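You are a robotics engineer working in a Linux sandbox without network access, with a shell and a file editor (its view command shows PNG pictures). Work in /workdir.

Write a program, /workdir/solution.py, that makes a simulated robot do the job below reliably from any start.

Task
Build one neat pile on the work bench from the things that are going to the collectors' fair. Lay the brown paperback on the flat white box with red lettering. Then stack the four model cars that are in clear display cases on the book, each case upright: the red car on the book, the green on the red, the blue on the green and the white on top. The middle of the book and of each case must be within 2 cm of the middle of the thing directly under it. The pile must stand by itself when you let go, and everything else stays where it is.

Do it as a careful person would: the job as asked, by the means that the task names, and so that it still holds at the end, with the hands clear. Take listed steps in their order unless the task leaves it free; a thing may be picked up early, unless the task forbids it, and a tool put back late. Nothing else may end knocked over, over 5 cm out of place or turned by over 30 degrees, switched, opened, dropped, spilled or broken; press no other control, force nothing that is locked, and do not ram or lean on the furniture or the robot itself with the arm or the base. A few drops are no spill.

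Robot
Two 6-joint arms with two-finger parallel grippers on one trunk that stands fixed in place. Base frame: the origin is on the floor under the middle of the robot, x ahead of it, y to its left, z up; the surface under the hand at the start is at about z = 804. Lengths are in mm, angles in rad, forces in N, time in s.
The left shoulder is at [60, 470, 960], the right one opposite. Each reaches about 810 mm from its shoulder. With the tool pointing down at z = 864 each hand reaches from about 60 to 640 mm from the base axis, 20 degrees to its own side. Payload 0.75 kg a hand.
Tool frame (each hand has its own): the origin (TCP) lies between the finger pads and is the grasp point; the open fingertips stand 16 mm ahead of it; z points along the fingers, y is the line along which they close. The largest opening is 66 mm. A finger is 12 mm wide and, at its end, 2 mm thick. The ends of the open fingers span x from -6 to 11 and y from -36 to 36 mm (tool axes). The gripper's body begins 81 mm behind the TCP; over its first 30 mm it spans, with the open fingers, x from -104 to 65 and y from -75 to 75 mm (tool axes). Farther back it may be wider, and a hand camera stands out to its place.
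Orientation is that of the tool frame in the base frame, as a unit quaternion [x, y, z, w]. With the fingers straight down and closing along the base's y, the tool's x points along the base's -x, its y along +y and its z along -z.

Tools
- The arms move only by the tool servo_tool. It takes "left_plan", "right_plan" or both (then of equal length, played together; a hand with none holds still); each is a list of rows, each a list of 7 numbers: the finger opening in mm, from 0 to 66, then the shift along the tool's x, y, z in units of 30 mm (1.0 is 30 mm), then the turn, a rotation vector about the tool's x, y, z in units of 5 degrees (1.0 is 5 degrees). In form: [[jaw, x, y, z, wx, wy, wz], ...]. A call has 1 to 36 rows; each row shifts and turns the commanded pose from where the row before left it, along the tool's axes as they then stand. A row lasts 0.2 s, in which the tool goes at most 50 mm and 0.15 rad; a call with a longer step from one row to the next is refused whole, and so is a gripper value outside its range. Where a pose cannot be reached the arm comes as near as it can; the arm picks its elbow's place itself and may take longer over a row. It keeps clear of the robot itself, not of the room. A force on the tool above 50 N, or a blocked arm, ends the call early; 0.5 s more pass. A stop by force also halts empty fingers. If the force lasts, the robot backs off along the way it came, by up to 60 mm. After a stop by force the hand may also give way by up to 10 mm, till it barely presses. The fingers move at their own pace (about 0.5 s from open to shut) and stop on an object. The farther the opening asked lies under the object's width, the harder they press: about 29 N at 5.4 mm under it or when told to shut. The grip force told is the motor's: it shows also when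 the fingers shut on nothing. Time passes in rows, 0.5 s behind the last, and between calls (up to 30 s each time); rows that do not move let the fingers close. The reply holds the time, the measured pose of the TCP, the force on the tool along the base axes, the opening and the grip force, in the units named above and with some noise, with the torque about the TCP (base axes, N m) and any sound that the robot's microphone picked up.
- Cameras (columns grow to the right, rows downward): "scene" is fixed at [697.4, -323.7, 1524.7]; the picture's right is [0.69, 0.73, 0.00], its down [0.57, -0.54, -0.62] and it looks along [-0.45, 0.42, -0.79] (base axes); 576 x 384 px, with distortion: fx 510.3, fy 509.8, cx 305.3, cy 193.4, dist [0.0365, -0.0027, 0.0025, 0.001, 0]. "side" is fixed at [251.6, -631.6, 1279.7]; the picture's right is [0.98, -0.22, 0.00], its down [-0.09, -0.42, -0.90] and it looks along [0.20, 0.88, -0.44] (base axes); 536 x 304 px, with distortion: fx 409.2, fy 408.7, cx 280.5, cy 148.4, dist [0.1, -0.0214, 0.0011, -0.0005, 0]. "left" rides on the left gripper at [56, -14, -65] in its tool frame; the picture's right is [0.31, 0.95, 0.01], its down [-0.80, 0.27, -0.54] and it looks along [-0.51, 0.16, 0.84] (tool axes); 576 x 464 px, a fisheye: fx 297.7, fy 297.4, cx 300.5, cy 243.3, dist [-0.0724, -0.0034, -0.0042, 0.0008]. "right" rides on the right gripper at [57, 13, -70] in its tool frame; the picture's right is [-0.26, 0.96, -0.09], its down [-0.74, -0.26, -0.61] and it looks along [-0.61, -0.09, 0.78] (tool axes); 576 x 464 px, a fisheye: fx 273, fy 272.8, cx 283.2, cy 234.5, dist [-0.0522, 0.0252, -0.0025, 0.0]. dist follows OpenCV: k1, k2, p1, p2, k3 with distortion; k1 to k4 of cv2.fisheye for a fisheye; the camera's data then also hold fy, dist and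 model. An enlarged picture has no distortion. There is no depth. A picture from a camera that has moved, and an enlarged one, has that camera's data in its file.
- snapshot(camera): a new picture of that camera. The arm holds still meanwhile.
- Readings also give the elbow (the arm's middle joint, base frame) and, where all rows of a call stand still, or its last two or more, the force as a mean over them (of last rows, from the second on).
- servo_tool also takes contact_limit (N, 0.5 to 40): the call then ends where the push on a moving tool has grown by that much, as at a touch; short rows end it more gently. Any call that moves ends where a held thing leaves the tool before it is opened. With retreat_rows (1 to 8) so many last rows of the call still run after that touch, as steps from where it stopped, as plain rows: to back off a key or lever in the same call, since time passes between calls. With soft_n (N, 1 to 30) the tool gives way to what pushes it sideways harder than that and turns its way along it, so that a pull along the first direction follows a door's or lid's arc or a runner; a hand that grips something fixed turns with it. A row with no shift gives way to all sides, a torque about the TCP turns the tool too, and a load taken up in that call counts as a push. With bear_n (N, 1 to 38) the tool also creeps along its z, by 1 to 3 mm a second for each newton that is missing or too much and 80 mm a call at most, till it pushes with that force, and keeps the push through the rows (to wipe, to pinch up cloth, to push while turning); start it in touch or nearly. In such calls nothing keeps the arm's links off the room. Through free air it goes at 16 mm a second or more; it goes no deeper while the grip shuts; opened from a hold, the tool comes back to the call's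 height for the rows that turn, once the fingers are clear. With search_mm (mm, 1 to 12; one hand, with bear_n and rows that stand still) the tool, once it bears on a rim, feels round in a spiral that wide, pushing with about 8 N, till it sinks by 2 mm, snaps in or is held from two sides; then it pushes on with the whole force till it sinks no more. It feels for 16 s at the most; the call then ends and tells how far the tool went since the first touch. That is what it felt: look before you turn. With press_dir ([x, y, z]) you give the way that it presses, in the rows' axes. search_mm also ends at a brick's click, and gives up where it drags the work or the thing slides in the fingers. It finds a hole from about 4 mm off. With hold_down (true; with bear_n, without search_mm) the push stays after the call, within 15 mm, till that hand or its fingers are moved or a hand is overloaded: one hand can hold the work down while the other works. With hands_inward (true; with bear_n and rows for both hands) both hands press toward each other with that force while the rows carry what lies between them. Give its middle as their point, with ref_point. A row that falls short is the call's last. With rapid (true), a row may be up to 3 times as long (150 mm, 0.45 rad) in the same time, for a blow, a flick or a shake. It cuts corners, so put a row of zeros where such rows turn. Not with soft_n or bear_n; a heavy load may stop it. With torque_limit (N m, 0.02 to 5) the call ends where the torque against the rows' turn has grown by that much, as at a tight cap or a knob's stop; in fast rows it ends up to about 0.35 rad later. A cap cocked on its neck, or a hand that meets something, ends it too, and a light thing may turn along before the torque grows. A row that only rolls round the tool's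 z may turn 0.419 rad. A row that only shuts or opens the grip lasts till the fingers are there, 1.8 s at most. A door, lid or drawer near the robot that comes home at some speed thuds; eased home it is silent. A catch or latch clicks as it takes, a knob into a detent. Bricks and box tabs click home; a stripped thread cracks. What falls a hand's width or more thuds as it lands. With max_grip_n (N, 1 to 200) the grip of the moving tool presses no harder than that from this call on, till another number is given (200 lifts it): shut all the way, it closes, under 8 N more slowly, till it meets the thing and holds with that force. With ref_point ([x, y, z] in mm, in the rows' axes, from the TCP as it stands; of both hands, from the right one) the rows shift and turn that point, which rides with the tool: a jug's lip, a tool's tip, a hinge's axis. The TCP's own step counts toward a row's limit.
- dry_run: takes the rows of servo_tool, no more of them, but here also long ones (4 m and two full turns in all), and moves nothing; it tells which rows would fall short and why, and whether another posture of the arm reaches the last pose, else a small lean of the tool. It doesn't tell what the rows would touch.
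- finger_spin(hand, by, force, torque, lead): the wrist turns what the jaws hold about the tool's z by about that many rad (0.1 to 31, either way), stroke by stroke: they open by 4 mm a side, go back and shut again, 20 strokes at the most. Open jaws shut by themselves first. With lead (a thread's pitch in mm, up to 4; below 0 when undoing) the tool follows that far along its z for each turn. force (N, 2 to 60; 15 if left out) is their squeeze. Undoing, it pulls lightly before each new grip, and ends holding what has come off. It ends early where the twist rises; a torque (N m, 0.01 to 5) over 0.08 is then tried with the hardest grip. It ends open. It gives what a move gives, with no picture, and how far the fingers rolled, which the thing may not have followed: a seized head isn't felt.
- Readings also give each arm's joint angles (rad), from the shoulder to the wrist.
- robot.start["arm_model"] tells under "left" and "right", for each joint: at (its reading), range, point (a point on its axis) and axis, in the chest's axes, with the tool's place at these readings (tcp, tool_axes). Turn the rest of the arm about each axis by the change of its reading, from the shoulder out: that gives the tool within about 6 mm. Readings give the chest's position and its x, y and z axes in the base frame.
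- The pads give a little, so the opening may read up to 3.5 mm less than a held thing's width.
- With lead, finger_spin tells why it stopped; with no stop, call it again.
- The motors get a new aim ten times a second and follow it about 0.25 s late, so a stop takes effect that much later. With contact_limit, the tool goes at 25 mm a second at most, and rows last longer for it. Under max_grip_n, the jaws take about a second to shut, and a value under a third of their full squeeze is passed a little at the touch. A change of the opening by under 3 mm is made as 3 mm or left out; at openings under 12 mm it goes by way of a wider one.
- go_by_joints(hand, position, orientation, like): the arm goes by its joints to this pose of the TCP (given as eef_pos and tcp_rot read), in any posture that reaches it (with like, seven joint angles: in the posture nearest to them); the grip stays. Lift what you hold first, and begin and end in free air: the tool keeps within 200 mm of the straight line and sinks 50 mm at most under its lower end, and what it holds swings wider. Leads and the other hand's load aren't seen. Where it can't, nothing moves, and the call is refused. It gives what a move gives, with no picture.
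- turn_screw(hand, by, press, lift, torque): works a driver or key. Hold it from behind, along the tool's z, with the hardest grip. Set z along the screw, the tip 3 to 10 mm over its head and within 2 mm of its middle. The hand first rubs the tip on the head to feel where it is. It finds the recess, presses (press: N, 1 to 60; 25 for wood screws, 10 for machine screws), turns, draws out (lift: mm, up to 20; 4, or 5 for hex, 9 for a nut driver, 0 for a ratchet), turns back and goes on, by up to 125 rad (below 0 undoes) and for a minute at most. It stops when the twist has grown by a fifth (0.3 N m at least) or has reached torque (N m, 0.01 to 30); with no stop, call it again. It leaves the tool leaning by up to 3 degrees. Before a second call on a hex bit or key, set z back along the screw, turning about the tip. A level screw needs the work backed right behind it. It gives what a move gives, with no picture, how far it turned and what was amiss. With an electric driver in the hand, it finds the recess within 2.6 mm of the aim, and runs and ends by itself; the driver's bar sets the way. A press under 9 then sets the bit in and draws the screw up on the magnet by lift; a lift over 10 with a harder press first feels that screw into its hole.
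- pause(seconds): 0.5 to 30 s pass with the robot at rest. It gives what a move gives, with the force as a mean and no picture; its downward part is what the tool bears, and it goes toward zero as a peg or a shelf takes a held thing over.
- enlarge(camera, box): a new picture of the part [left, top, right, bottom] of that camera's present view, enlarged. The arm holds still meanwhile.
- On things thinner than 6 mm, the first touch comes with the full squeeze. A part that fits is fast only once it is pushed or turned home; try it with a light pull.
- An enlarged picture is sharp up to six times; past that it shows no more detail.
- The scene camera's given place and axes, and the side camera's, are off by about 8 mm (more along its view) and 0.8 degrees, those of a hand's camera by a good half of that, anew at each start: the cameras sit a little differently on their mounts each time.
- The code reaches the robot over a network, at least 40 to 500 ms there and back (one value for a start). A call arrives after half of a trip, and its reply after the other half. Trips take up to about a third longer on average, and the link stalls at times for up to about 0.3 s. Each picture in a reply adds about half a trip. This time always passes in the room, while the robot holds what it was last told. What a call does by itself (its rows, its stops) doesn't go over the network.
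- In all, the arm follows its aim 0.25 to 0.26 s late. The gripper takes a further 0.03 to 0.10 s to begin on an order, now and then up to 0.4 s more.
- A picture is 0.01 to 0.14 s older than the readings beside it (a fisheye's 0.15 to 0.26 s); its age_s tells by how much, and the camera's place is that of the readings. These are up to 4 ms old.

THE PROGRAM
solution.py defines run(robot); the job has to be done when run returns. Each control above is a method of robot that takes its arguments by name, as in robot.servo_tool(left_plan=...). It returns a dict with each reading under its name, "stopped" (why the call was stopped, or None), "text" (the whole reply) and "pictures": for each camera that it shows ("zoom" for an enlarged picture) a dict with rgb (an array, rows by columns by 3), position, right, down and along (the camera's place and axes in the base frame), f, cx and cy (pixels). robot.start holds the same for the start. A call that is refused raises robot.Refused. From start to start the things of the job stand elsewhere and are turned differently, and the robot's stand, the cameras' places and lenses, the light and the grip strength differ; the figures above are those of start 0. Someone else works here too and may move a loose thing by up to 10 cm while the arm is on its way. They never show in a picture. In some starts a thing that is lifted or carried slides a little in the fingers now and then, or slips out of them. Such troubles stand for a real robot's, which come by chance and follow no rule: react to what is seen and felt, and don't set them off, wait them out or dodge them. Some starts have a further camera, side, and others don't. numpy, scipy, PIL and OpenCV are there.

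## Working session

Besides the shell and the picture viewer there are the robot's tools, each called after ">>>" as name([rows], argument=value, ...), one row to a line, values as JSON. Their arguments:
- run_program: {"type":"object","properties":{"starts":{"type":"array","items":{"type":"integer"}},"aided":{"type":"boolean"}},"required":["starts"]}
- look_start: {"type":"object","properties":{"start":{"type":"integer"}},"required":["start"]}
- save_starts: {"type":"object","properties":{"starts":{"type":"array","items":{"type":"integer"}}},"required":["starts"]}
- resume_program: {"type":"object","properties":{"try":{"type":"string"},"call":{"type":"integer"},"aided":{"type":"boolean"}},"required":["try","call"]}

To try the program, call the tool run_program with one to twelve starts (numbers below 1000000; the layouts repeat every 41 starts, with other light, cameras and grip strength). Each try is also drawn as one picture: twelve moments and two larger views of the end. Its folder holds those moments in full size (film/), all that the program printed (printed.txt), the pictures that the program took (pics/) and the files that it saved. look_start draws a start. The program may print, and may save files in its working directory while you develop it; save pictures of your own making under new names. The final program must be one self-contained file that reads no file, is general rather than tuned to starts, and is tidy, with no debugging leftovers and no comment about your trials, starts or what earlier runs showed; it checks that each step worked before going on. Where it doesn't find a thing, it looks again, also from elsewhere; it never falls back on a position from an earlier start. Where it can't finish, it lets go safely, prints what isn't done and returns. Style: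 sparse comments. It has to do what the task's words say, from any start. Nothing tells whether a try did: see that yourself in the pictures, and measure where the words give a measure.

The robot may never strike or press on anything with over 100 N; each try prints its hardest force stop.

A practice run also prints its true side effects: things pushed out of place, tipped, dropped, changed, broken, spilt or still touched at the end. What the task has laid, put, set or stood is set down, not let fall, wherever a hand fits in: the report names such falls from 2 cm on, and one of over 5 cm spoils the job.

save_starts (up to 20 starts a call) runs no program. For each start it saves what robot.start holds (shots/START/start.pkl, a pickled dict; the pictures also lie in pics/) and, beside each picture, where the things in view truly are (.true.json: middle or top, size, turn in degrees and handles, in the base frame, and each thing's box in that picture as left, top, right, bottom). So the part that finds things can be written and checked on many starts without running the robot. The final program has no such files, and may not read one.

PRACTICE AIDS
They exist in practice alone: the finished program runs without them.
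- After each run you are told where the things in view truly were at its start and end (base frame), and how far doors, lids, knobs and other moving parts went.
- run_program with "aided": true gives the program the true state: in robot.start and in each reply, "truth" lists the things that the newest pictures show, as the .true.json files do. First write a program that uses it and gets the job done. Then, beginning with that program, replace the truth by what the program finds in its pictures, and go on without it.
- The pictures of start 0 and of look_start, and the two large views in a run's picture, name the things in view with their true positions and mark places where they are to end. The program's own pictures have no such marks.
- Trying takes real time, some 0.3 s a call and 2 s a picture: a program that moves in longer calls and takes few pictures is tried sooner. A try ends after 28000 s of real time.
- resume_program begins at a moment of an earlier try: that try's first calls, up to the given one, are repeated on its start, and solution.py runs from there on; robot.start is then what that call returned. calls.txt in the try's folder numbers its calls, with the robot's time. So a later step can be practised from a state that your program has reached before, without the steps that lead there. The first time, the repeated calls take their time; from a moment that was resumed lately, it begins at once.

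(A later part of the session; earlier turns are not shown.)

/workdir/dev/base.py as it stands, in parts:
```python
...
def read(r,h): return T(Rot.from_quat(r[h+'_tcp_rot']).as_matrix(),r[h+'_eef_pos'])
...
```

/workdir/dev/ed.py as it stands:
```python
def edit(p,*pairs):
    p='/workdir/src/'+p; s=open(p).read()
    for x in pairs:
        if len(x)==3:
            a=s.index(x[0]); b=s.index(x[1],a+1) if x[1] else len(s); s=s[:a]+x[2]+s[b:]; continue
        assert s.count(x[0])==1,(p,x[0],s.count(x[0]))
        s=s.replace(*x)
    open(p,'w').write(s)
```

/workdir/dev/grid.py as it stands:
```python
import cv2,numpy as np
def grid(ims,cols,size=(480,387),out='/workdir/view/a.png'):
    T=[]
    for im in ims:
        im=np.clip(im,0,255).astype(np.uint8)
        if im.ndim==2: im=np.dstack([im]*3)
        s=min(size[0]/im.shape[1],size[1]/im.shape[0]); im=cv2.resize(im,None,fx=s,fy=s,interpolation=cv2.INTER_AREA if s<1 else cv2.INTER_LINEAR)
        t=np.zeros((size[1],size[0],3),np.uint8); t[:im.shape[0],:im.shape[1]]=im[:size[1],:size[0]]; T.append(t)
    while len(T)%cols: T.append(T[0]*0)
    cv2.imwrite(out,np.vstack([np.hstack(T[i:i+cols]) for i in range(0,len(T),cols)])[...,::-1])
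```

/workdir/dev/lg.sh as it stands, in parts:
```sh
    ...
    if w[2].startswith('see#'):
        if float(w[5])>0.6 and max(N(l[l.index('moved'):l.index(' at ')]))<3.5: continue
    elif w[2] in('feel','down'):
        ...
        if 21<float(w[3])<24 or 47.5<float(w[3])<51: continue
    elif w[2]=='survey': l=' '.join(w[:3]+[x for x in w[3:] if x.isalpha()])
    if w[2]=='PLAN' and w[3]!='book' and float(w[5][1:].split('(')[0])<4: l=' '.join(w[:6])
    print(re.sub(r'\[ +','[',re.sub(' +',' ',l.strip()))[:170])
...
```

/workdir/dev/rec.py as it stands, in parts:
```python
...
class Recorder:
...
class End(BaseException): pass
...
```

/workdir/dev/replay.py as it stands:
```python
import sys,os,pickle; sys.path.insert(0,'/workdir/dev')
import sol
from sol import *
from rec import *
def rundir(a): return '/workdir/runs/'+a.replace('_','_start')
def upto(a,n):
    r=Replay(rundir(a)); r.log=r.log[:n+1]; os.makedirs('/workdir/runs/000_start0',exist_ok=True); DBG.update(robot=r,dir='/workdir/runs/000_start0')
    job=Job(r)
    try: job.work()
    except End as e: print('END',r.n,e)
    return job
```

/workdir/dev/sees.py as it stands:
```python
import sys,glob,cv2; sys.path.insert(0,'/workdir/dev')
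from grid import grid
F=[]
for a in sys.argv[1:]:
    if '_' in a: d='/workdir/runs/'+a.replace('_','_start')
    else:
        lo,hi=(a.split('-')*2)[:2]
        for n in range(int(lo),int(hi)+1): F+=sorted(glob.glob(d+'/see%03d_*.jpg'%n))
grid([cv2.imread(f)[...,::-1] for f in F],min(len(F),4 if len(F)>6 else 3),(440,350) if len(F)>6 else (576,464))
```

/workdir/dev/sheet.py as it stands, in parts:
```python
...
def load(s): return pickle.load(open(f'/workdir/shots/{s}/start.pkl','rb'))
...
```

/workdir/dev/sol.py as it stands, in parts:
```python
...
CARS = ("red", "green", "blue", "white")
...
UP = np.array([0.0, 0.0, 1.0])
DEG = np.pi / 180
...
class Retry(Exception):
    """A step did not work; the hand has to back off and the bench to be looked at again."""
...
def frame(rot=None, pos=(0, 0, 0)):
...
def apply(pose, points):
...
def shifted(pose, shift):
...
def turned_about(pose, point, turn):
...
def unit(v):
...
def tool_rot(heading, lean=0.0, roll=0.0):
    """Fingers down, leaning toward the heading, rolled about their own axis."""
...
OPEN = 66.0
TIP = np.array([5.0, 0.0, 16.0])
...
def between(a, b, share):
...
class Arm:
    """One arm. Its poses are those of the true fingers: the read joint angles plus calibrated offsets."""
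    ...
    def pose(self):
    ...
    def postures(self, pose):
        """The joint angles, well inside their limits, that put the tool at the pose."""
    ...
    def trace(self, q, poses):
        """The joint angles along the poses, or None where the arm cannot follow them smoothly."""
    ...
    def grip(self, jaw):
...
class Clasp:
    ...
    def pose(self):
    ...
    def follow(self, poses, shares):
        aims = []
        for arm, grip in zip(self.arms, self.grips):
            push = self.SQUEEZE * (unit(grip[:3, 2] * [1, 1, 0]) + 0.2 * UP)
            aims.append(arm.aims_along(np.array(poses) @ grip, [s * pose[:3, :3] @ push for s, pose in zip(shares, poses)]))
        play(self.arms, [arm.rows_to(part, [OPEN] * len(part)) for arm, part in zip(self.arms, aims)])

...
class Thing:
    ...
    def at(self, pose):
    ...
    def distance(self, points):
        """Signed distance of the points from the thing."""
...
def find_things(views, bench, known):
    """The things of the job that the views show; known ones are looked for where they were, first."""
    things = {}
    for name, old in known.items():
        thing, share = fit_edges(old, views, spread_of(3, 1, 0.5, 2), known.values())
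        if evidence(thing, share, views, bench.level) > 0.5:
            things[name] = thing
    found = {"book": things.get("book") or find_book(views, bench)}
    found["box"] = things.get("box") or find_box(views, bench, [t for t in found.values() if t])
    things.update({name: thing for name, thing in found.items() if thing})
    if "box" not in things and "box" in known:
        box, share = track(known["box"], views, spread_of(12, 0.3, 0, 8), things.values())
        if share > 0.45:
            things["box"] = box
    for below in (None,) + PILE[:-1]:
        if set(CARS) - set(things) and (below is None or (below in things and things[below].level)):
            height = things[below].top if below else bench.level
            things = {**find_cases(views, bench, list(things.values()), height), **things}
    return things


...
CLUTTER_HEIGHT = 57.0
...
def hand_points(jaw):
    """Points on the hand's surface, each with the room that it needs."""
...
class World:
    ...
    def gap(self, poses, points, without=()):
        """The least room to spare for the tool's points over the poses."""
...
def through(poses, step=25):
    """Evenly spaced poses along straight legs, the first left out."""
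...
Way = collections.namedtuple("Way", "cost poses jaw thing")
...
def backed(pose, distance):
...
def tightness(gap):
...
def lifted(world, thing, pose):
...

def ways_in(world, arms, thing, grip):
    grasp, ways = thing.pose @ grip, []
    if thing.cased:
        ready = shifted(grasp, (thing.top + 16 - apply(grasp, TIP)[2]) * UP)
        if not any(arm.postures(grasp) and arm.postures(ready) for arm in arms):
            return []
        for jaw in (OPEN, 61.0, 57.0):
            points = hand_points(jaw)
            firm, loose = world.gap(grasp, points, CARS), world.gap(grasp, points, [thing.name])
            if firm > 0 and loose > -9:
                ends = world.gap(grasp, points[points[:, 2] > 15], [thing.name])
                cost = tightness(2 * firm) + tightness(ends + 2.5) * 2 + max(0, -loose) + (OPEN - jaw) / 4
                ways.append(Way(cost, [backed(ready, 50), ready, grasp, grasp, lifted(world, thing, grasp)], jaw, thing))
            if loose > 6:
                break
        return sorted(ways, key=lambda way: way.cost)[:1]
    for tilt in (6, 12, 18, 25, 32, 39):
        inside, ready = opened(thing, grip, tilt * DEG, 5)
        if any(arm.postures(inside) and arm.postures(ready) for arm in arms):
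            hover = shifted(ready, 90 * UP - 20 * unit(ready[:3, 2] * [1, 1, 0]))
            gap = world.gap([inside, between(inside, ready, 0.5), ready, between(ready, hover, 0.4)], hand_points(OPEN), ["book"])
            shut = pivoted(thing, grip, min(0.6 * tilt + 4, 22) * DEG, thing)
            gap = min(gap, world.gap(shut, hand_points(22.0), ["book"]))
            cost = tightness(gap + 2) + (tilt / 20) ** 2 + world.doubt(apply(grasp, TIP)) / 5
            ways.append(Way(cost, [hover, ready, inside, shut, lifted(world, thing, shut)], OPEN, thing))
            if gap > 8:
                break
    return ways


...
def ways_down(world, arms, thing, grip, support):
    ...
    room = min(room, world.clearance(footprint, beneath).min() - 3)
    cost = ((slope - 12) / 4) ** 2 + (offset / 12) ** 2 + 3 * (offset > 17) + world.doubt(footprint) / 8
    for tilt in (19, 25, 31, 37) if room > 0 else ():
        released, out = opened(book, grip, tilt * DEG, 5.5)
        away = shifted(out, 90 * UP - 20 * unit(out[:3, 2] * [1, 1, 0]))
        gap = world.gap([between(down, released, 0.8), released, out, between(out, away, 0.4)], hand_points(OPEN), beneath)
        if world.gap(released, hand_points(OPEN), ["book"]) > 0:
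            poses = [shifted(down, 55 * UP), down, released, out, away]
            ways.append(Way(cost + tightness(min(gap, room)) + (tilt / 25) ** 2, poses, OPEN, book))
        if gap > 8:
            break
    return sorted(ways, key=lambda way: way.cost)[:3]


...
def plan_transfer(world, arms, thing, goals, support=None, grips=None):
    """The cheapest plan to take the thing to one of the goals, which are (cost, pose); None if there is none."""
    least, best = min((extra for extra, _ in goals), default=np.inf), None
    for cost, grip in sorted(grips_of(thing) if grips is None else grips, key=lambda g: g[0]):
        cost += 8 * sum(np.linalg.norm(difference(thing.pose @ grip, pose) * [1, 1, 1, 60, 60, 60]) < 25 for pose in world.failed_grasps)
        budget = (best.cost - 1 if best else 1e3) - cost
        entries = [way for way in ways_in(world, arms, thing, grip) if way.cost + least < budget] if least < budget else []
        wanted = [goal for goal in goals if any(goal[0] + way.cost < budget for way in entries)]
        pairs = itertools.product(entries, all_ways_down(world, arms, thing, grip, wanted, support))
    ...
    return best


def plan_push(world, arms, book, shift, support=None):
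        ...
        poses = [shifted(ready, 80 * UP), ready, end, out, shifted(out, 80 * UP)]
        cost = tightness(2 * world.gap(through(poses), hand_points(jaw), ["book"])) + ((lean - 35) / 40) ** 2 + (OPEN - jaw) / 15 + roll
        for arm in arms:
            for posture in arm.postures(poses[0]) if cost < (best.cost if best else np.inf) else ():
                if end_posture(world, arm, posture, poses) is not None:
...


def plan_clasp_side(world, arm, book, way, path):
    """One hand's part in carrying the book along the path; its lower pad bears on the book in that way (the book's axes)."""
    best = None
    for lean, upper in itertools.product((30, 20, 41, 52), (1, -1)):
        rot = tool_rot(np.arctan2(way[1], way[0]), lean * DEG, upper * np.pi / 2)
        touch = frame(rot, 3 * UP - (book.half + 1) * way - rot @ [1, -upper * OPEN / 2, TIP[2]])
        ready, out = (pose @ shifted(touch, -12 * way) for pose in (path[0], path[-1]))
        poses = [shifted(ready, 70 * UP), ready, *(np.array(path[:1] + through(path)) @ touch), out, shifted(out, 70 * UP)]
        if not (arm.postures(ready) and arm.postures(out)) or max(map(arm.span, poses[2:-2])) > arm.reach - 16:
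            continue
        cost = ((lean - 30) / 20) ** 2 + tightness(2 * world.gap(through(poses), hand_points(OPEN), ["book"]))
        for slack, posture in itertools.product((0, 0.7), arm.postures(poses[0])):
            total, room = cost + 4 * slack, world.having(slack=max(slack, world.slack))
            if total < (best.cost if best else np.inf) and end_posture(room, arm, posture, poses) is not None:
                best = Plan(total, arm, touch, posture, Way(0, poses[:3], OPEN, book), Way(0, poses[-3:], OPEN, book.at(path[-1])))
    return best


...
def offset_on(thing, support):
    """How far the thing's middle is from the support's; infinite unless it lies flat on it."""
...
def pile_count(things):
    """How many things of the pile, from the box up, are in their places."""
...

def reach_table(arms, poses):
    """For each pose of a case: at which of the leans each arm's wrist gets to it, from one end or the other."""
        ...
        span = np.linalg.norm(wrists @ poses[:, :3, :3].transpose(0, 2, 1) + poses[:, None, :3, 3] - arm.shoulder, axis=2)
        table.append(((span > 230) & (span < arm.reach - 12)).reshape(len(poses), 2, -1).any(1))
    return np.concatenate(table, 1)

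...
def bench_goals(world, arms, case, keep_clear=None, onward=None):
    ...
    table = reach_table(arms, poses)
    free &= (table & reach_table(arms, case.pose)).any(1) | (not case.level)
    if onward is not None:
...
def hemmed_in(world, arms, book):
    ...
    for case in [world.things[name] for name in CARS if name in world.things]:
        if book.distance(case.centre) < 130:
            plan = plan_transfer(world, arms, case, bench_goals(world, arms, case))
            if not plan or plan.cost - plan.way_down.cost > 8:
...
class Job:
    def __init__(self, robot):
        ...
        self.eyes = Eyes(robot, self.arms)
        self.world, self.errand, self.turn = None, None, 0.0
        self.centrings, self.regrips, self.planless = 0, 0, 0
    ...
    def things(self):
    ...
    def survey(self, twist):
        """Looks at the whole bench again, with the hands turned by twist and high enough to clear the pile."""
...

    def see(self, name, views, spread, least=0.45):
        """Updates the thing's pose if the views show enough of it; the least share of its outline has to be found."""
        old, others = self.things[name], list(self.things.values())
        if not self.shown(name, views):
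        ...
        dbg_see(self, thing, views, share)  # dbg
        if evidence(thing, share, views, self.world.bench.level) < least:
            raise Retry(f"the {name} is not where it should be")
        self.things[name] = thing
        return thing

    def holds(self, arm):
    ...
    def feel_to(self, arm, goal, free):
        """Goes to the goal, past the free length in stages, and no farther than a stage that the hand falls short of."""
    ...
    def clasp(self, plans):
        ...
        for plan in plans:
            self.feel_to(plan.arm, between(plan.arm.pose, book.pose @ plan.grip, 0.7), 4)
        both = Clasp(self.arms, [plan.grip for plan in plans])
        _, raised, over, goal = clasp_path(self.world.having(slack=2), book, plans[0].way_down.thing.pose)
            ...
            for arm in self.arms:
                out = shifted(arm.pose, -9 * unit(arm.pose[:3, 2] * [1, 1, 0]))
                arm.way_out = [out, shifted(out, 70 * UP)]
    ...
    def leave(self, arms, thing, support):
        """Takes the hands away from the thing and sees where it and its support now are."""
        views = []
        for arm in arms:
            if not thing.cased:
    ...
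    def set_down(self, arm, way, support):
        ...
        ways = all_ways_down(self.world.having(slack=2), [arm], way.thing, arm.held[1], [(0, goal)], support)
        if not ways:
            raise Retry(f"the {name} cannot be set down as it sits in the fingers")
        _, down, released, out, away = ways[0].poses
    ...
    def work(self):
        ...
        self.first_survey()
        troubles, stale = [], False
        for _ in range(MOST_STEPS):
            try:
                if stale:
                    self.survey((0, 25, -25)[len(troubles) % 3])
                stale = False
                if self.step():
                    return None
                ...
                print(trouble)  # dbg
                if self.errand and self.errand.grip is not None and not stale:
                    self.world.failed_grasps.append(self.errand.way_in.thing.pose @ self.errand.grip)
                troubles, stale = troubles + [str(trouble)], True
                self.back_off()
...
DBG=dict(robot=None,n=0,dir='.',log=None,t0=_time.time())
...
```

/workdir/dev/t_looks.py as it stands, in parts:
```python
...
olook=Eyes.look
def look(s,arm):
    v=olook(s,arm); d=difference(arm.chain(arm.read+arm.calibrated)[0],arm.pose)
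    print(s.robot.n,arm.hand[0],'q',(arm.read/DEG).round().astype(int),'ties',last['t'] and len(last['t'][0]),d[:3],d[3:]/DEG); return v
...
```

```bash
cd /workdir && sed -i "s/^    elif w\[2\]=='survey'/    elif w[2]=='landmark':\n        if float(w[3])>.6 and max(N(l[l.index(w[2]):]))<5: continue\n    elif w[2]=='survey' and len([x for x in w[3:] if x.isalpha()])==6: continue\n    elif w[2]=='survey'/; s/l=' '.join(w\[:6\])/continue/; s/<3.5: continue/<4.5: continue/" dev/lg.sh; dev/lg.sh 023_22 023_6 023_24 023_18 023_20 023_21 | cut -c1-135
```

```text
== 023_22
[54 92s] see#2 blue share 0.00 [65] moved [0. 0. 0.] [0. 0. 0.] at [311.4 -1.1 825.2]
[54 92s] RETRY the blue is not where it should be
[115 166s] PLAN book left c8.2(0.1 3.3) tip[-0. -34. 0.] head 2>-94 pitch 6>25 jaw66 [419. 274.4 865.9] > [336.5 143.9 842.5] 176
[162 241s] PLAN book left c4.3(1.2 1.6) tip[-0. -44. 0.] head -94>-94 pitch 18>25 jaw66 [336.8 143. 843.1] > [336.1 133.7 842.7] 176
[174 259s] see#14 book share 0.60 [176] moved [0.8 -0.7 1.2] [-1.4 0.7 -3.1] at [337.7 141.8 844.6]
[189 276s] landmark 0.54 [-3.6 -1.9 -0.4]
[190 276s] see#19 box share 0.60 [98, 84] moved [3.5 -0.1 -0.6] [0. -0. -0.5] at [339.2 127.5 816.1]
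[205 298s] see#20 book share 0.58 [185, 117, 223] moved [2.3 -1.9 -0.4] [-0.1 -0.2 -0.7] at [342.3 135.6 841.7]
[205 298s] see#21 box share 0.56 [31, 31, 0] moved [4.2 -0.3 -0. ] [-0. 0. 0.4] at [343.3 127.2 816. ]
[235 340s] down [1.5 0.9 4.2]
[312 448s] PLAN white left c9.8(0.0 0.0) tip[12. 0. -0.] head -71>-5 pitch 62>62 jaw66 [450.2 -70. 825.1] > [345.3 135.5 1019. ] 175
[346 497s] see#58 white share 0.54 [70] moved [-0. 3.1 -0.1] [-0. -0. -0.1] at [345.9 139. 1019. ]
== 023_6
[44 52s] PLAN book left c10.6(0.7 3.2) tip[24. -34. 0.] head 4>-84 pitch 6>25 jaw66 [445.2 263.1 862.5] > [297.2 123. 841.4] -174
[86 123s] PLAN book left c4.1(1.1 1.6) tip[-0. -44. 0.] head -84>-84 pitch 18>25 jaw66 [297.9 119.5 841.3] > [299.1 112.8 841. ] -174
[177 229s] see#31 green share 0.97 [53, 47] moved [-0.2 1.8 -27.3] [0.8 0.8 1.4] at [466.5 -79.4 864.6]
[208 270s] RETRY a move was stopped: stopped in row 11 (left hand): the held thing left the tool; the commanded pose is now the measure
== 023_24
[44 58s] PLAN book left c9.4(0.8 6.8) tip[61. -12. 0.] head -94>-93 pitch 12>25 jaw66 [475.1 225.1 866.9] > [356.2 98.1 849.6] 87
[71 104s] see#5 book share 0.78 [120, 154] moved [-1.5 3.6 1.2] [-3.5 -7.4 -0.2] at [473.9 227.5 911.4]
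[86 130s] PLAN red left c6.8(5.3 0.0) tip[-13. 0. -11.] head 0>87 pitch 75>75 jaw61 [510.6 117.1 832.1] > [356.6 95.5 884.3] 87
[95 141s] see#13 red share 0.39 [74] moved [-4.8 7.8 0.2] [0. 0. -0.5] at [505.9 125. 832.4]
[95 141s] RETRY the red is not where it should be
[177 244s] see#17 red share 0.91 [64, 56] moved [0.8 -1.3 -7.4] [1.3 0.7 0.1] at [566.9 124.7 896.9]
== 023_18
[44 55s] PLAN book left c8.4(4.4 3.9) tip[54. -0. 0.] head -86>-52 pitch 18>25 jaw66 [462.9 313.7 853.3] > [341. 63.5 830.6] 128
[86 125s] RETRY the left arm cannot follow its path
[183 242s] plan NONE
[183 242s] RETRY no way to move the green
[240 308s] plan NONE
[240 308s] RETRY no way to move the green
[296 372s] plan NONE
[296 372s] RETRY no way to move the green
[352 437s] plan NONE
[352 437s] RETRY no way to move the green
== 023_20
[46 66s] PLAN book left c12.5(2.4 7.8) tip[62. -4. 0.] head -105>-82 pitch 12>25 jaw66 [445.4 276. 872. ] > [304.6 187. 850.3] 113
[110 186s] see#14 red share 1.00 [37, 23] moved [0.8 -1.7 -1.5] [5.1 2.3 0.4] at [308.4 179.3 929.4]
[126 211s] see#20 green share 0.00 [52] moved [0. 0. 0.] [0. 0. 0.] at [432.9 8.8 833. ]
[126 211s] RETRY the green is not where it should be
== 023_21
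[44 52s] PLAN book left c4.8(0.4 3.0) tip[61. -0. 0.] head -94>0 pitch 12>31 jaw66 [483.6 199.6 858.9] > [398.7 -19.4 837.4] -180
[118 161s] down [0.7 -0.9 3.6]
[186 247s] see#32 blue share 0.92 [39, 49] moved [-0.3 0. -5. ] [0.5 0.4 0.3] at [398. -24.3 1007.8]
```

```bash
cd /workdir && python dev/sees.py 023_22 14 19 20; OMP_NUM_THREADS=1 python dev/t_looks.py 023_22 206 | tail -15
```

```text
74 l q [  24   25   72   -1   54 -164] ties 122 [-0.3  0.3 -0.7] [-0.  -0.2  0. ]
81 l q [ 48  20  82  -1  44 106] ties 159 [0.8 0.9 0.1] [-0.2  0.1 -0.1]
85 l q [54 15 76 -1 80 26] ties 166 [-0.6 -1.6 -0.8] [ 0.1 -0.2  0.1]
88 l q [ 44  -4 105  -1  81   5] ties 134 [-0.  -0.2  0.2] [ 0.1 -0.   0.1]
92 r q [ 19   0  94  -1  95 -29] ties 162 [ 0.6  0.4 -0.1] [ 0.   0.1 -0. ]
96 r q [ 11   6  94  -1  65 -99] ties 166 [ 0.3 -0.3  0.1] [0.  0.  0.1]
100 r q [  24   25   72   -1   53 -169] ties 177 [-0.6 -0.7 -0.4] [-0.  -0.2  0. ]
107 r q [ 48  20  82  -1  44 101] ties 189 [ 0.4 -1.8 -0.1] [0.3 0.  0.2]
111 r q [54 16 76 -1 78 21] ties 206 [0.1 0.  0.4] [-0.   0.1 -0. ]
114 r q [ 44  -4 105  -1  79   1] ties 159 [ 0.2  0.  -0.6] [-0.1  0.1  0. ]
120 l q [ 76   1 151  80 -78  63] ties 31 [-0.1  4.5  2.6] [ 0.2 -0.2 -0. ]
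124 l q [ 75   8 151  78 -79  70] ties 29 [-0.3  5.   2.7] [ 0.2 -0.3 -0.1]
127 l q [ 71  28 148  72 -82  86] ties None [-0.4  3.9  3.9] [ 0.2 -0.2 -0.2]
136 l q [ 61  28 145  63 -79  83] ties None [-1.1  3.9  4. ] [ 0.2 -0.2 -0.2]
141 l q [ 61  19 145  65 -74  76] ties 13 [-0.7  4.7  2.7] [ 0.3 -0.4 -0. ]Traceback (most recent call last):
  File "/workdir/dev/t_looks.py", line 17, in <module>
    upto(sys.argv[1],int(sys.argv[2]))
    ~~~~^^^^^^^^^^^^^^^^^^^^^^^^^^^^^^
  File "/workdir/dev/replay.py", line 9, in upto
    try: job.work()
         ~~~~~~~~^^
  File "/workdir/dev/sol.py", line 2103, in work
    if self.step():
       ~~~~~~~~~^^
  File "/workdir/dev/sol.py", line 2070, in step
    self.deliver(arm)
    ~~~~~~~~~~~~^^^^^
  File "/workdir/dev/sol.py", line 2011, in deliver
    return self.set_down(arm, way, support)
           ~~~~~~~~~~~~~^^^^^^^^^^^^^^^^^^^
  File "/workdir/dev/sol.py", line 2035, in set_down
    views = [self.eyes.look(arm, name == "book" and support, [self.check_hold(arm)])]
             ~~~~~~~~~~~~~~^^^^^^^^^^^^^^^^^^^^^^^^^^^^^^^^^^^^^^^^^^^^^^^^^^^^^^^^^
TypeError: look() takes 2 positional arguments but 4 were given
```

View /workdir/view/a.png

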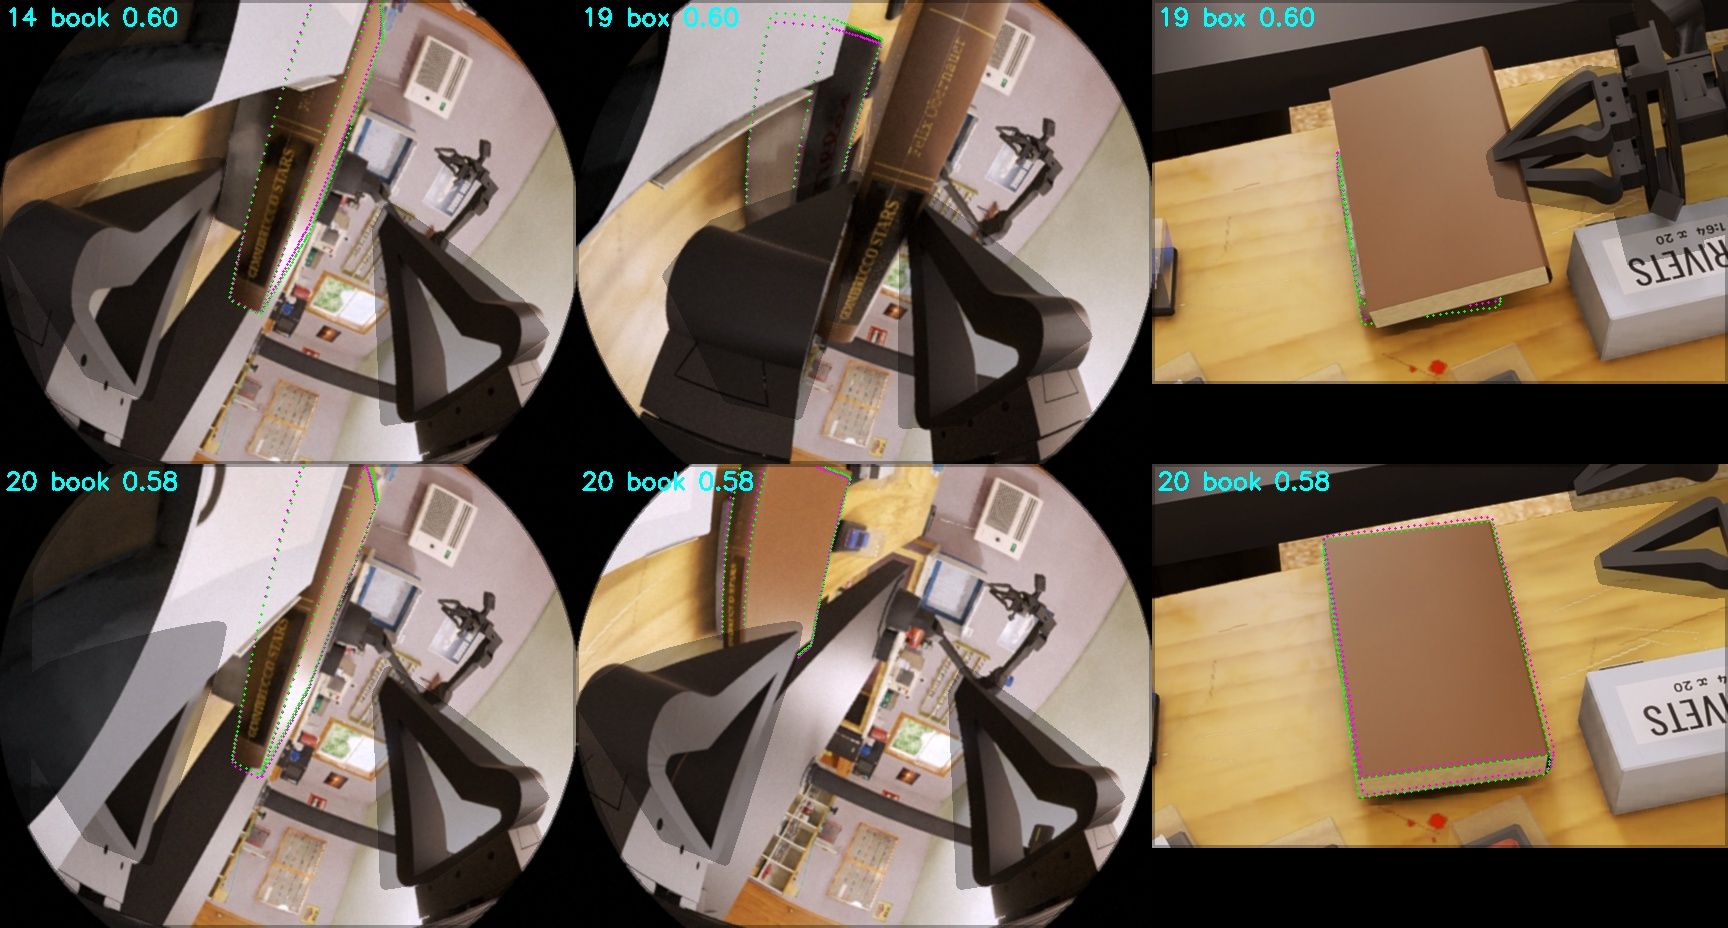

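```bash
cd /workdir && sed -i 's/def look(s,arm):/def look(s,arm,*a):/; s/olook(s,arm)/olook(s,arm,*a)/' dev/t_looks.py && cp dev/sol.py dev/sol023.py && cat > /tmp/t.py <<'E'
import sys,traceback; sys.path.insert(0,'/workdir/dev')
from replay import *
o=Arm.aims_along
def f(s,poses,p):
    if s.trace(s.joints,poses) is None:
        traceback.print_stack(limit=5); print(s.joints/DEG,[np.array(s.postures(x))/DEG for x in poses[::len(poses)//3]],s.limits/DEG); raise End()
    return o(s,poses,p)
Arm.aims_along=f
upto('023_18',90)
E
OMP_NUM_THREADS=1 python /tmp/t.py 2>&1 | grep -v '^  File'
cat > /tmp/e.py <<'E'
import sys; sys.path.insert(0,'/workdir/dev')
from ed import edit
edit('g_plan.py',
('def ways_in(world, arms, thing, grip):','    for tilt in (6, 12, 18',
'''def ways_to_case(world, arms, case, grip, budget):
    """Ways down onto the case; a hand that tilts sideways reaches farther, and the case tilts with it as it shuts."""
    ways = []
    for tilt in (0, 7, -7, 13, -13):
        extra = 3 * (tilt != 0) + (tilt / 7) ** 2
        grasp = turned_about(case.pose @ grip, apply(case.pose, 8 * UP), tilt * DEG * case.pose[:3, 0])
        ready = shifted(grasp, (case.top + 16 + abs(tilt) / 2 - apply(grasp, TIP)[2]) * UP)
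        if extra > budget or not any(arm.postures(grasp) and arm.postures(ready) for arm in arms):
            continue
        costs = {}
        for jaw in (OPEN, 61.0, 57.0)[:1 if tilt else 3]:
            points = hand_points(jaw)
            firm, loose = world.gap(grasp, points, CARS), world.gap(grasp, points, [case.name])
            if firm > 0 and loose > -9:
                ends = world.gap(grasp, points[points[:, 2] > 15], [case.name])
                costs[jaw] = tightness(2 * firm) + tightness(ends + 2.5) * 2 + max(0, -loose) + (OPEN - jaw) / 4
            if loose > 6:
                break
        for jaw in sorted(costs, key=costs.get)[:1]:
            ways.append(Way(costs[jaw] + extra, [backed(ready, 50), ready, grasp, grasp, lifted(world, case, grasp)], jaw, case))
    return ways


def ways_in(world, arms, thing, grip, budget):
    if thing.cased:
        return ways_to_case(world, arms, thing, grip, budget)
    grasp, ways = thing.pose @ grip, []
'''),
('ways_in(world, arms, thing, grip) if way','ways_in(world, arms, thing, grip, budget - least) if way'),
('''            ways.append(Way(cost + tightness(min(gap, room)) + (tilt / 25) ** 2, poses, OPEN, book))
''','''            hand = np.concatenate([apply(pose, hand_points(OPEN)[:, :3]) for pose in poses[1:4]])
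            doubt = world.doubt(hand[hand[:, 2] < world.bench.level + CLUTTER_HEIGHT])
            ways.append(Way(cost + tightness(min(gap, room)) + (tilt / 25) ** 2 + doubt / 3, poses, OPEN, book))
'''),
('def reach_table(arms, poses):','def reach_table(arms, poses, spare=12):'),
('(span < arm.reach - 12)','(span < arm.reach - spare)'),
('reach_table(arms, case.pose))','reach_table(arms, case.pose, -25))'),
('        if book.distance(case.centre) < 130:\n','        if book.distance(case.centre) < 130 or not reach_table(arms, case.pose).reshape(2, -1)[:, :3].any():\n'),
)
edit('e_things.py',
('''        if share > 0.45:
            things["box"] = box
''','''        if share > 0.55:
            things["box"] = box
        elif "book" in things and offset_on(things["book"], known["box"]) < 40:
            things["box"] = known["box"]
'''))
edit('i_job.py',
('    def see(self, name, views, spread, least=0.45):','        old, others','''    def see(self, name, views, spread, settled=False):
        """Updates the thing's pose if the views show enough of it; a settled thing keeps its pose unless they are clear."""
'''),
('''< least:
            raise Retry(f"the {name} is not where it should be")
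        self.things[name] = thing
        return thing
''','''< (0.3 if settled else 0.45):
            raise Retry(f"the {name} is not where it should be")
        self.things[name] = old if settled and share < 0.7 else thing
        return self.things[name]
'''),
('self.world, self.errand, self.turn = None, None, 0.0','self.world, self.stale, self.errand, self.turn = None, False, None, 0.0'),
('troubles, stale = [], False','troubles = []'),
('''                if stale:
                    self.survey((0, 25, -25)[len(troubles) % 3])
                stale = False
''','''                if self.stale:
                    self.survey((0, 25, -25)[len(troubles) % 3])
                self.stale = False
'''),
('and not stale:','and not self.stale:'),
('troubles, stale = troubles +','troubles, self.stale = troubles +'),
('''        """Takes the hands away from the thing and sees where it and its support now are."""
''','''        """Takes the hands away from the thing and sees where it and its support now are."""
        self.stale = not thing.cased and np.linalg.norm(thing.centre - self.errand.way_in.thing.centre) > 45
'''))
s=open('/workdir/src/i_job.py').read().replace('), 0.3)','), settled=True)'); open('/workdir/src/i_job.py','w').write(s)
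E
python /tmp/e.py && ./build.sh && grep -c settled=True src/i_job.py; python - <<'E'
import sys,pickle,glob,os; sys.path.insert(0,'/workdir/dev')
import sol
for f in sorted(glob.glob('/workdir/runs/023_*/w1.pk')):
    s=int(f.split('start')[1].split('/')[0]); W,a=pickle.load(open(f,'rb')); pickle.dump(W,open(f'/workdir/cache/world{s}.pk','wb'))
W,a=pickle.load(open('/workdir/runs/023_start18/w3.pk','rb')); pickle.dump(W,open(f'/workdir/cache/world59.pk','wb'))
E
export OMP_NUM_THREADS=1; python dev/t_plan.py 18 22 17 & python dev/t_plan.py 59 32 28; wait; grep -h -o "survey.*" runs/023_start{20,24,6,18}/log.txt | grep -o "box \[[^]]*\]"; for s in 20 24 6 18; do grep -m1 "box share" runs/023_start$s/log.txt | grep -o "at .*"; done
```

```text
    arm.withdraw()
    self.move(self.way_out.pop(0), step)
    self.follow(line(self.pose, goal, step))
    aims = self.aims_along(poses, np.zeros((len(poses), 3)))
    traceback.print_stack(limit=5); print(s.joints/DEG,[np.array(s.postures(x))/DEG for x in poses[::len(poses)//3]],s.limits/DEG); raise End()
[ 61.7  24.5 152.4   9.7 -68.4 -90.9] [array([[ 61.7,  24.3, 152.5,   9.8, -68.3, -91. ]]), array([[ 62. ,  16.5, 154.5,  10.4, -62.6, -92. ]]), array([[  62.4,    3.6,  156.5, -168. ,   51.6,   85.6],
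       [  62.4,    3.6,  156.5,   12. ,  -51.6,  -94.4]]), array([], dtype=float64)] [[-169.3  -98.3    7.7 -169.3  -99.3 -169.3]
 [ 169.3   64.3  172.3  169.3  120.3  169.3]]
END 86 
5
59 box y-52 green l c15(6 0) [3 0] p49>51 z912 y-52 | blue r c2(0 0) [3 0] p41>41 z959 y-52 | white l c7(1 0) [-2  0] p62>62 z1006 y-52
18 box y-52 green l c16(6 0) [3 0] p49>51 z813 y0 7s | book l c8(4 4) [54  0] p18>25 z831 y-52 7s | book l c8(2 4) [ 54 -45] p25>25 z831 y-52 6s | red l c0(0 0) [0 0] p90>90 z865 y-52 | green l c0(0 0) [1 0] p75>75 z912 y-52 | blue r c2(0 0) [3 0] p41>41 z959 y-52 | white l c6(0 0) [-2  0] p62>62 z1006 y-52
32 box y34 book l c10(0 5) [12 34] p12>25 z838 y34 10s | book l c6(1 3) [ 0 44] p18>25 z838 y34 5s | red l c0(0 0) [0 0] p90>90 z872 y34 | green r c2(0 0) [3 0] p41>41 z919 y34 | blue l c0(0 0) [-1  0] p75>75 z966 y34 | white r c13(5 0) [-11   0] p50>51 z1013 y34 6s
28 box y84 green r c10(5 0) [-15   0] p73>75 z825 y-90 16s | book r c8(1 5) [-62   4] p10>25 z843 y84 8s | red l c1(0 0) [2 0] p62>62 z877 y84 | green l c2(2 0) [-2  0] p62>62 z924 y84 | blue l c0(0 0) [-1  0] p75>75 z971 y84 | white r c3(0 0) [-11   0] p41>41 z1018 y84
22 box y-4 blue r c0(0 0) [0 0] p90>90 z825 y0 18s | book l c10(0 8) [-62 -29] p6>25 z842 y86 8s | red l c0(0 0) [0 0] p90>90 z877 y86 | green l c1(0 0) [2 0] p62>62 z924 y86 | blue l c0(0 0) [1 0] p75>75 z971 y86 | white r c3(0 2) [3 0] p51>51 z1018 y86
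17 box y-63 book l c9(0 4) [ 0 35] p11>25 z833 y-63 8s | book l c3(2 2) [67  0] p25>25 z833 y-63 | red l c16(6 0) [16  0] p62>62 j57 z868 y-63 | green r c1(0 0) [-3  0] p51>51 z915 y-63 | blue l c1(0 0) [-3  0] p51>51 z962 y-63 | white r c17(8 2) [3 0] p31>32 z1009 y-63 3s
box [305.3 186.6 824.9]
box [356.3  98.2 823.5]
box [298.6 107.4 814.8]
box [348.9  53.7 804.4]
box [348.3  54.  804.5]
box [348.   54.8 804.5]
box [349.1  54.3 804.3]
at [304.7 187.  824.1]
at [356.4  98.  823.5]
at [298.9 106.9 815.3]
at [348.5  54.1 804.6]
```

```bash
cd /workdir && cat > /tmp/e.py <<'E'
import sys; sys.path.insert(0,'/workdir/dev')
from ed import edit
edit('g_plan.py',
('def plan_clasp_side(','        if not (arm.postures(ready)','''def plan_clasp_side(world, arm, book, way, path):
    """One hand's part in carrying the book along the path. Its lower pad bears on the book's side in that way
    (the book's axes); its upper fingertip lies on the cover and keeps the book from rolling."""
    best = None
    for lean, upper in itertools.product((30, 20, 41, 52), (1, -1)):
        rot, jaw = tool_rot(np.arctan2(way[1], way[0]), lean * DEG, upper * np.pi / 2), round(12 / np.sin(lean * DEG))
        touch = frame(rot, -3 * UP - (book.half + 1) * way - rot @ [4, -upper * jaw / 2, TIP[2]])
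        ready, out = (pose @ shifted(touch, 8 * UP - 12 * way) for pose in (path[0], path[-1]))
        poses = [shifted(ready, 70 * UP), ready, *(np.array(path[:1] + through(path)) @ touch), out, shifted(out, 70 * UP)]
'''),
('''world.gap(through(poses), hand_points(OPEN), ["book"]))
        for slack, posture''','''world.gap(through(poses), hand_points(jaw), ["book"]))
        cost += (max(0, max(map(arm.span, poses[2:-2])) - arm.reach + 45) / 12) ** 2
        for slack, posture'''),
('Way(0, poses[:3], OPEN, book), Way(0, poses[-3:], OPEN, book.at(path[-1]))','Way(0, poses[:3], jaw, book), Way(0, poses[-3:], jaw, book.at(path[-1]))'))
edit('d_arm.py',
('self.SQUEEZE * (unit(grip[:3, 2] * [1, 1, 0]) + 0.2 * UP)','self.SQUEEZE * unit(grip[:3, 2] * [1, 1, 0])'),
('[OPEN] * len(part)','[arm.jaw] * len(part)'))
edit('i_job.py',
('''            self.feel_to(plan.arm, between(plan.arm.pose, book.pose @ plan.grip, 0.7), 4)
''','''            self.feel_to(plan.arm, book.pose @ shifted(plan.grip, -3 * unit(plan.grip[:3, 2] * [1, 1, 0])), 4)
'''),
('out = shifted(arm.pose, -9 * unit(arm.pose[:3, 2] * [1, 1, 0]))','out = shifted(arm.pose, 9 * UP - 9 * unit(arm.pose[:3, 2] * [1, 1, 0]))'),
('''        if not ways:
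            raise Retry(f"the {name} cannot''','''        ways = [way for way in ways if arm.trace(arm.joints, through([arm.pose] + way.poses[1:]))]
        if not ways:
            raise Retry(f"the {name} cannot'''))
E
python /tmp/e.py && ./build.sh && cat > dev/stub_book.py <<'E'
import sys; sys.path.insert(0,'/workdir/dev')
import sol
from rec import Recorder
step=sol.Job.step
def short(self):
    if sol.pile_count(self.things)>=2 and sol.offset_on(self.things['book'],self.things['box'])<11: return True
    return step(self)
sol.Job.step=short; sol.MOST_TROUBLES=4
def run(robot):
    robot=sol.DBG['robot']=Recorder(robot)
    sol.run(robot)
E
cp dev/stub_book.py solution.py; export OMP_NUM_THREADS=1; python dev/t_plan.py 16 40 | cut -c1-250 & python dev/t_plan.py 1 11| cut -c1-250; wait
```

```text
16 box y48 red l c23(16 1) [26  0] p62>62 j57 z824 y0 | CLASP c5.7 [(0, 30, 24), (0, 30, 24)] y-42 | red l c0(0 0) [-1  0] p75>75 z875 y-42 | green l c1(1 0) [-2  0] p62>62 z922 y-42 | blue r c0(0 0) [0 0] p90>90 z969 y-42 | white r c0(0 0) [1 0] p75
40 box y-59 book l c18(1 10) [  0 -35] p63>37 z850 y-59 15s | book r c3(2 1) [67  0] p25>25 z850 y-59 | red l c11(3 0) [27  0] p75>75 j61 z884 y-59 | green l c1(0 0) [3 0] p51>51 z931 y-59 | blue r c1(0 0) [3 0] p51>51 z978 y-59 | white r c2(0 0) [3 
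1 box y22 book l c15(2 5) [21 37] p17>25 z836 y22 12s | book r c3(1 2) [-69 -40] p18>19 z836 y22 | red r c1(0 0) [2 0] p62>62 z870 y22 | green r c1(0 0) [-3  0] p51>51 z917 y22 | blue r c3(0 2) [3 0] p51>51 z964 y22 | white r c2(0 0) [3 0] p41>41 z10
11 box y-53 book l c15(1 5) [12 34] p17>37 z839 y-53 16s | book l c3(2 1) [67  0] p25>25 z839 y-53 | red l c0(0 0) [-1  0] p75>75 z874 y-53 | green r c14(3 0) [17  0] p51>51 z921 y-53 | blue r c2(0 0) [3 0] p41>41 z968 y-53 | white l c24(8 0) [25  0]
```

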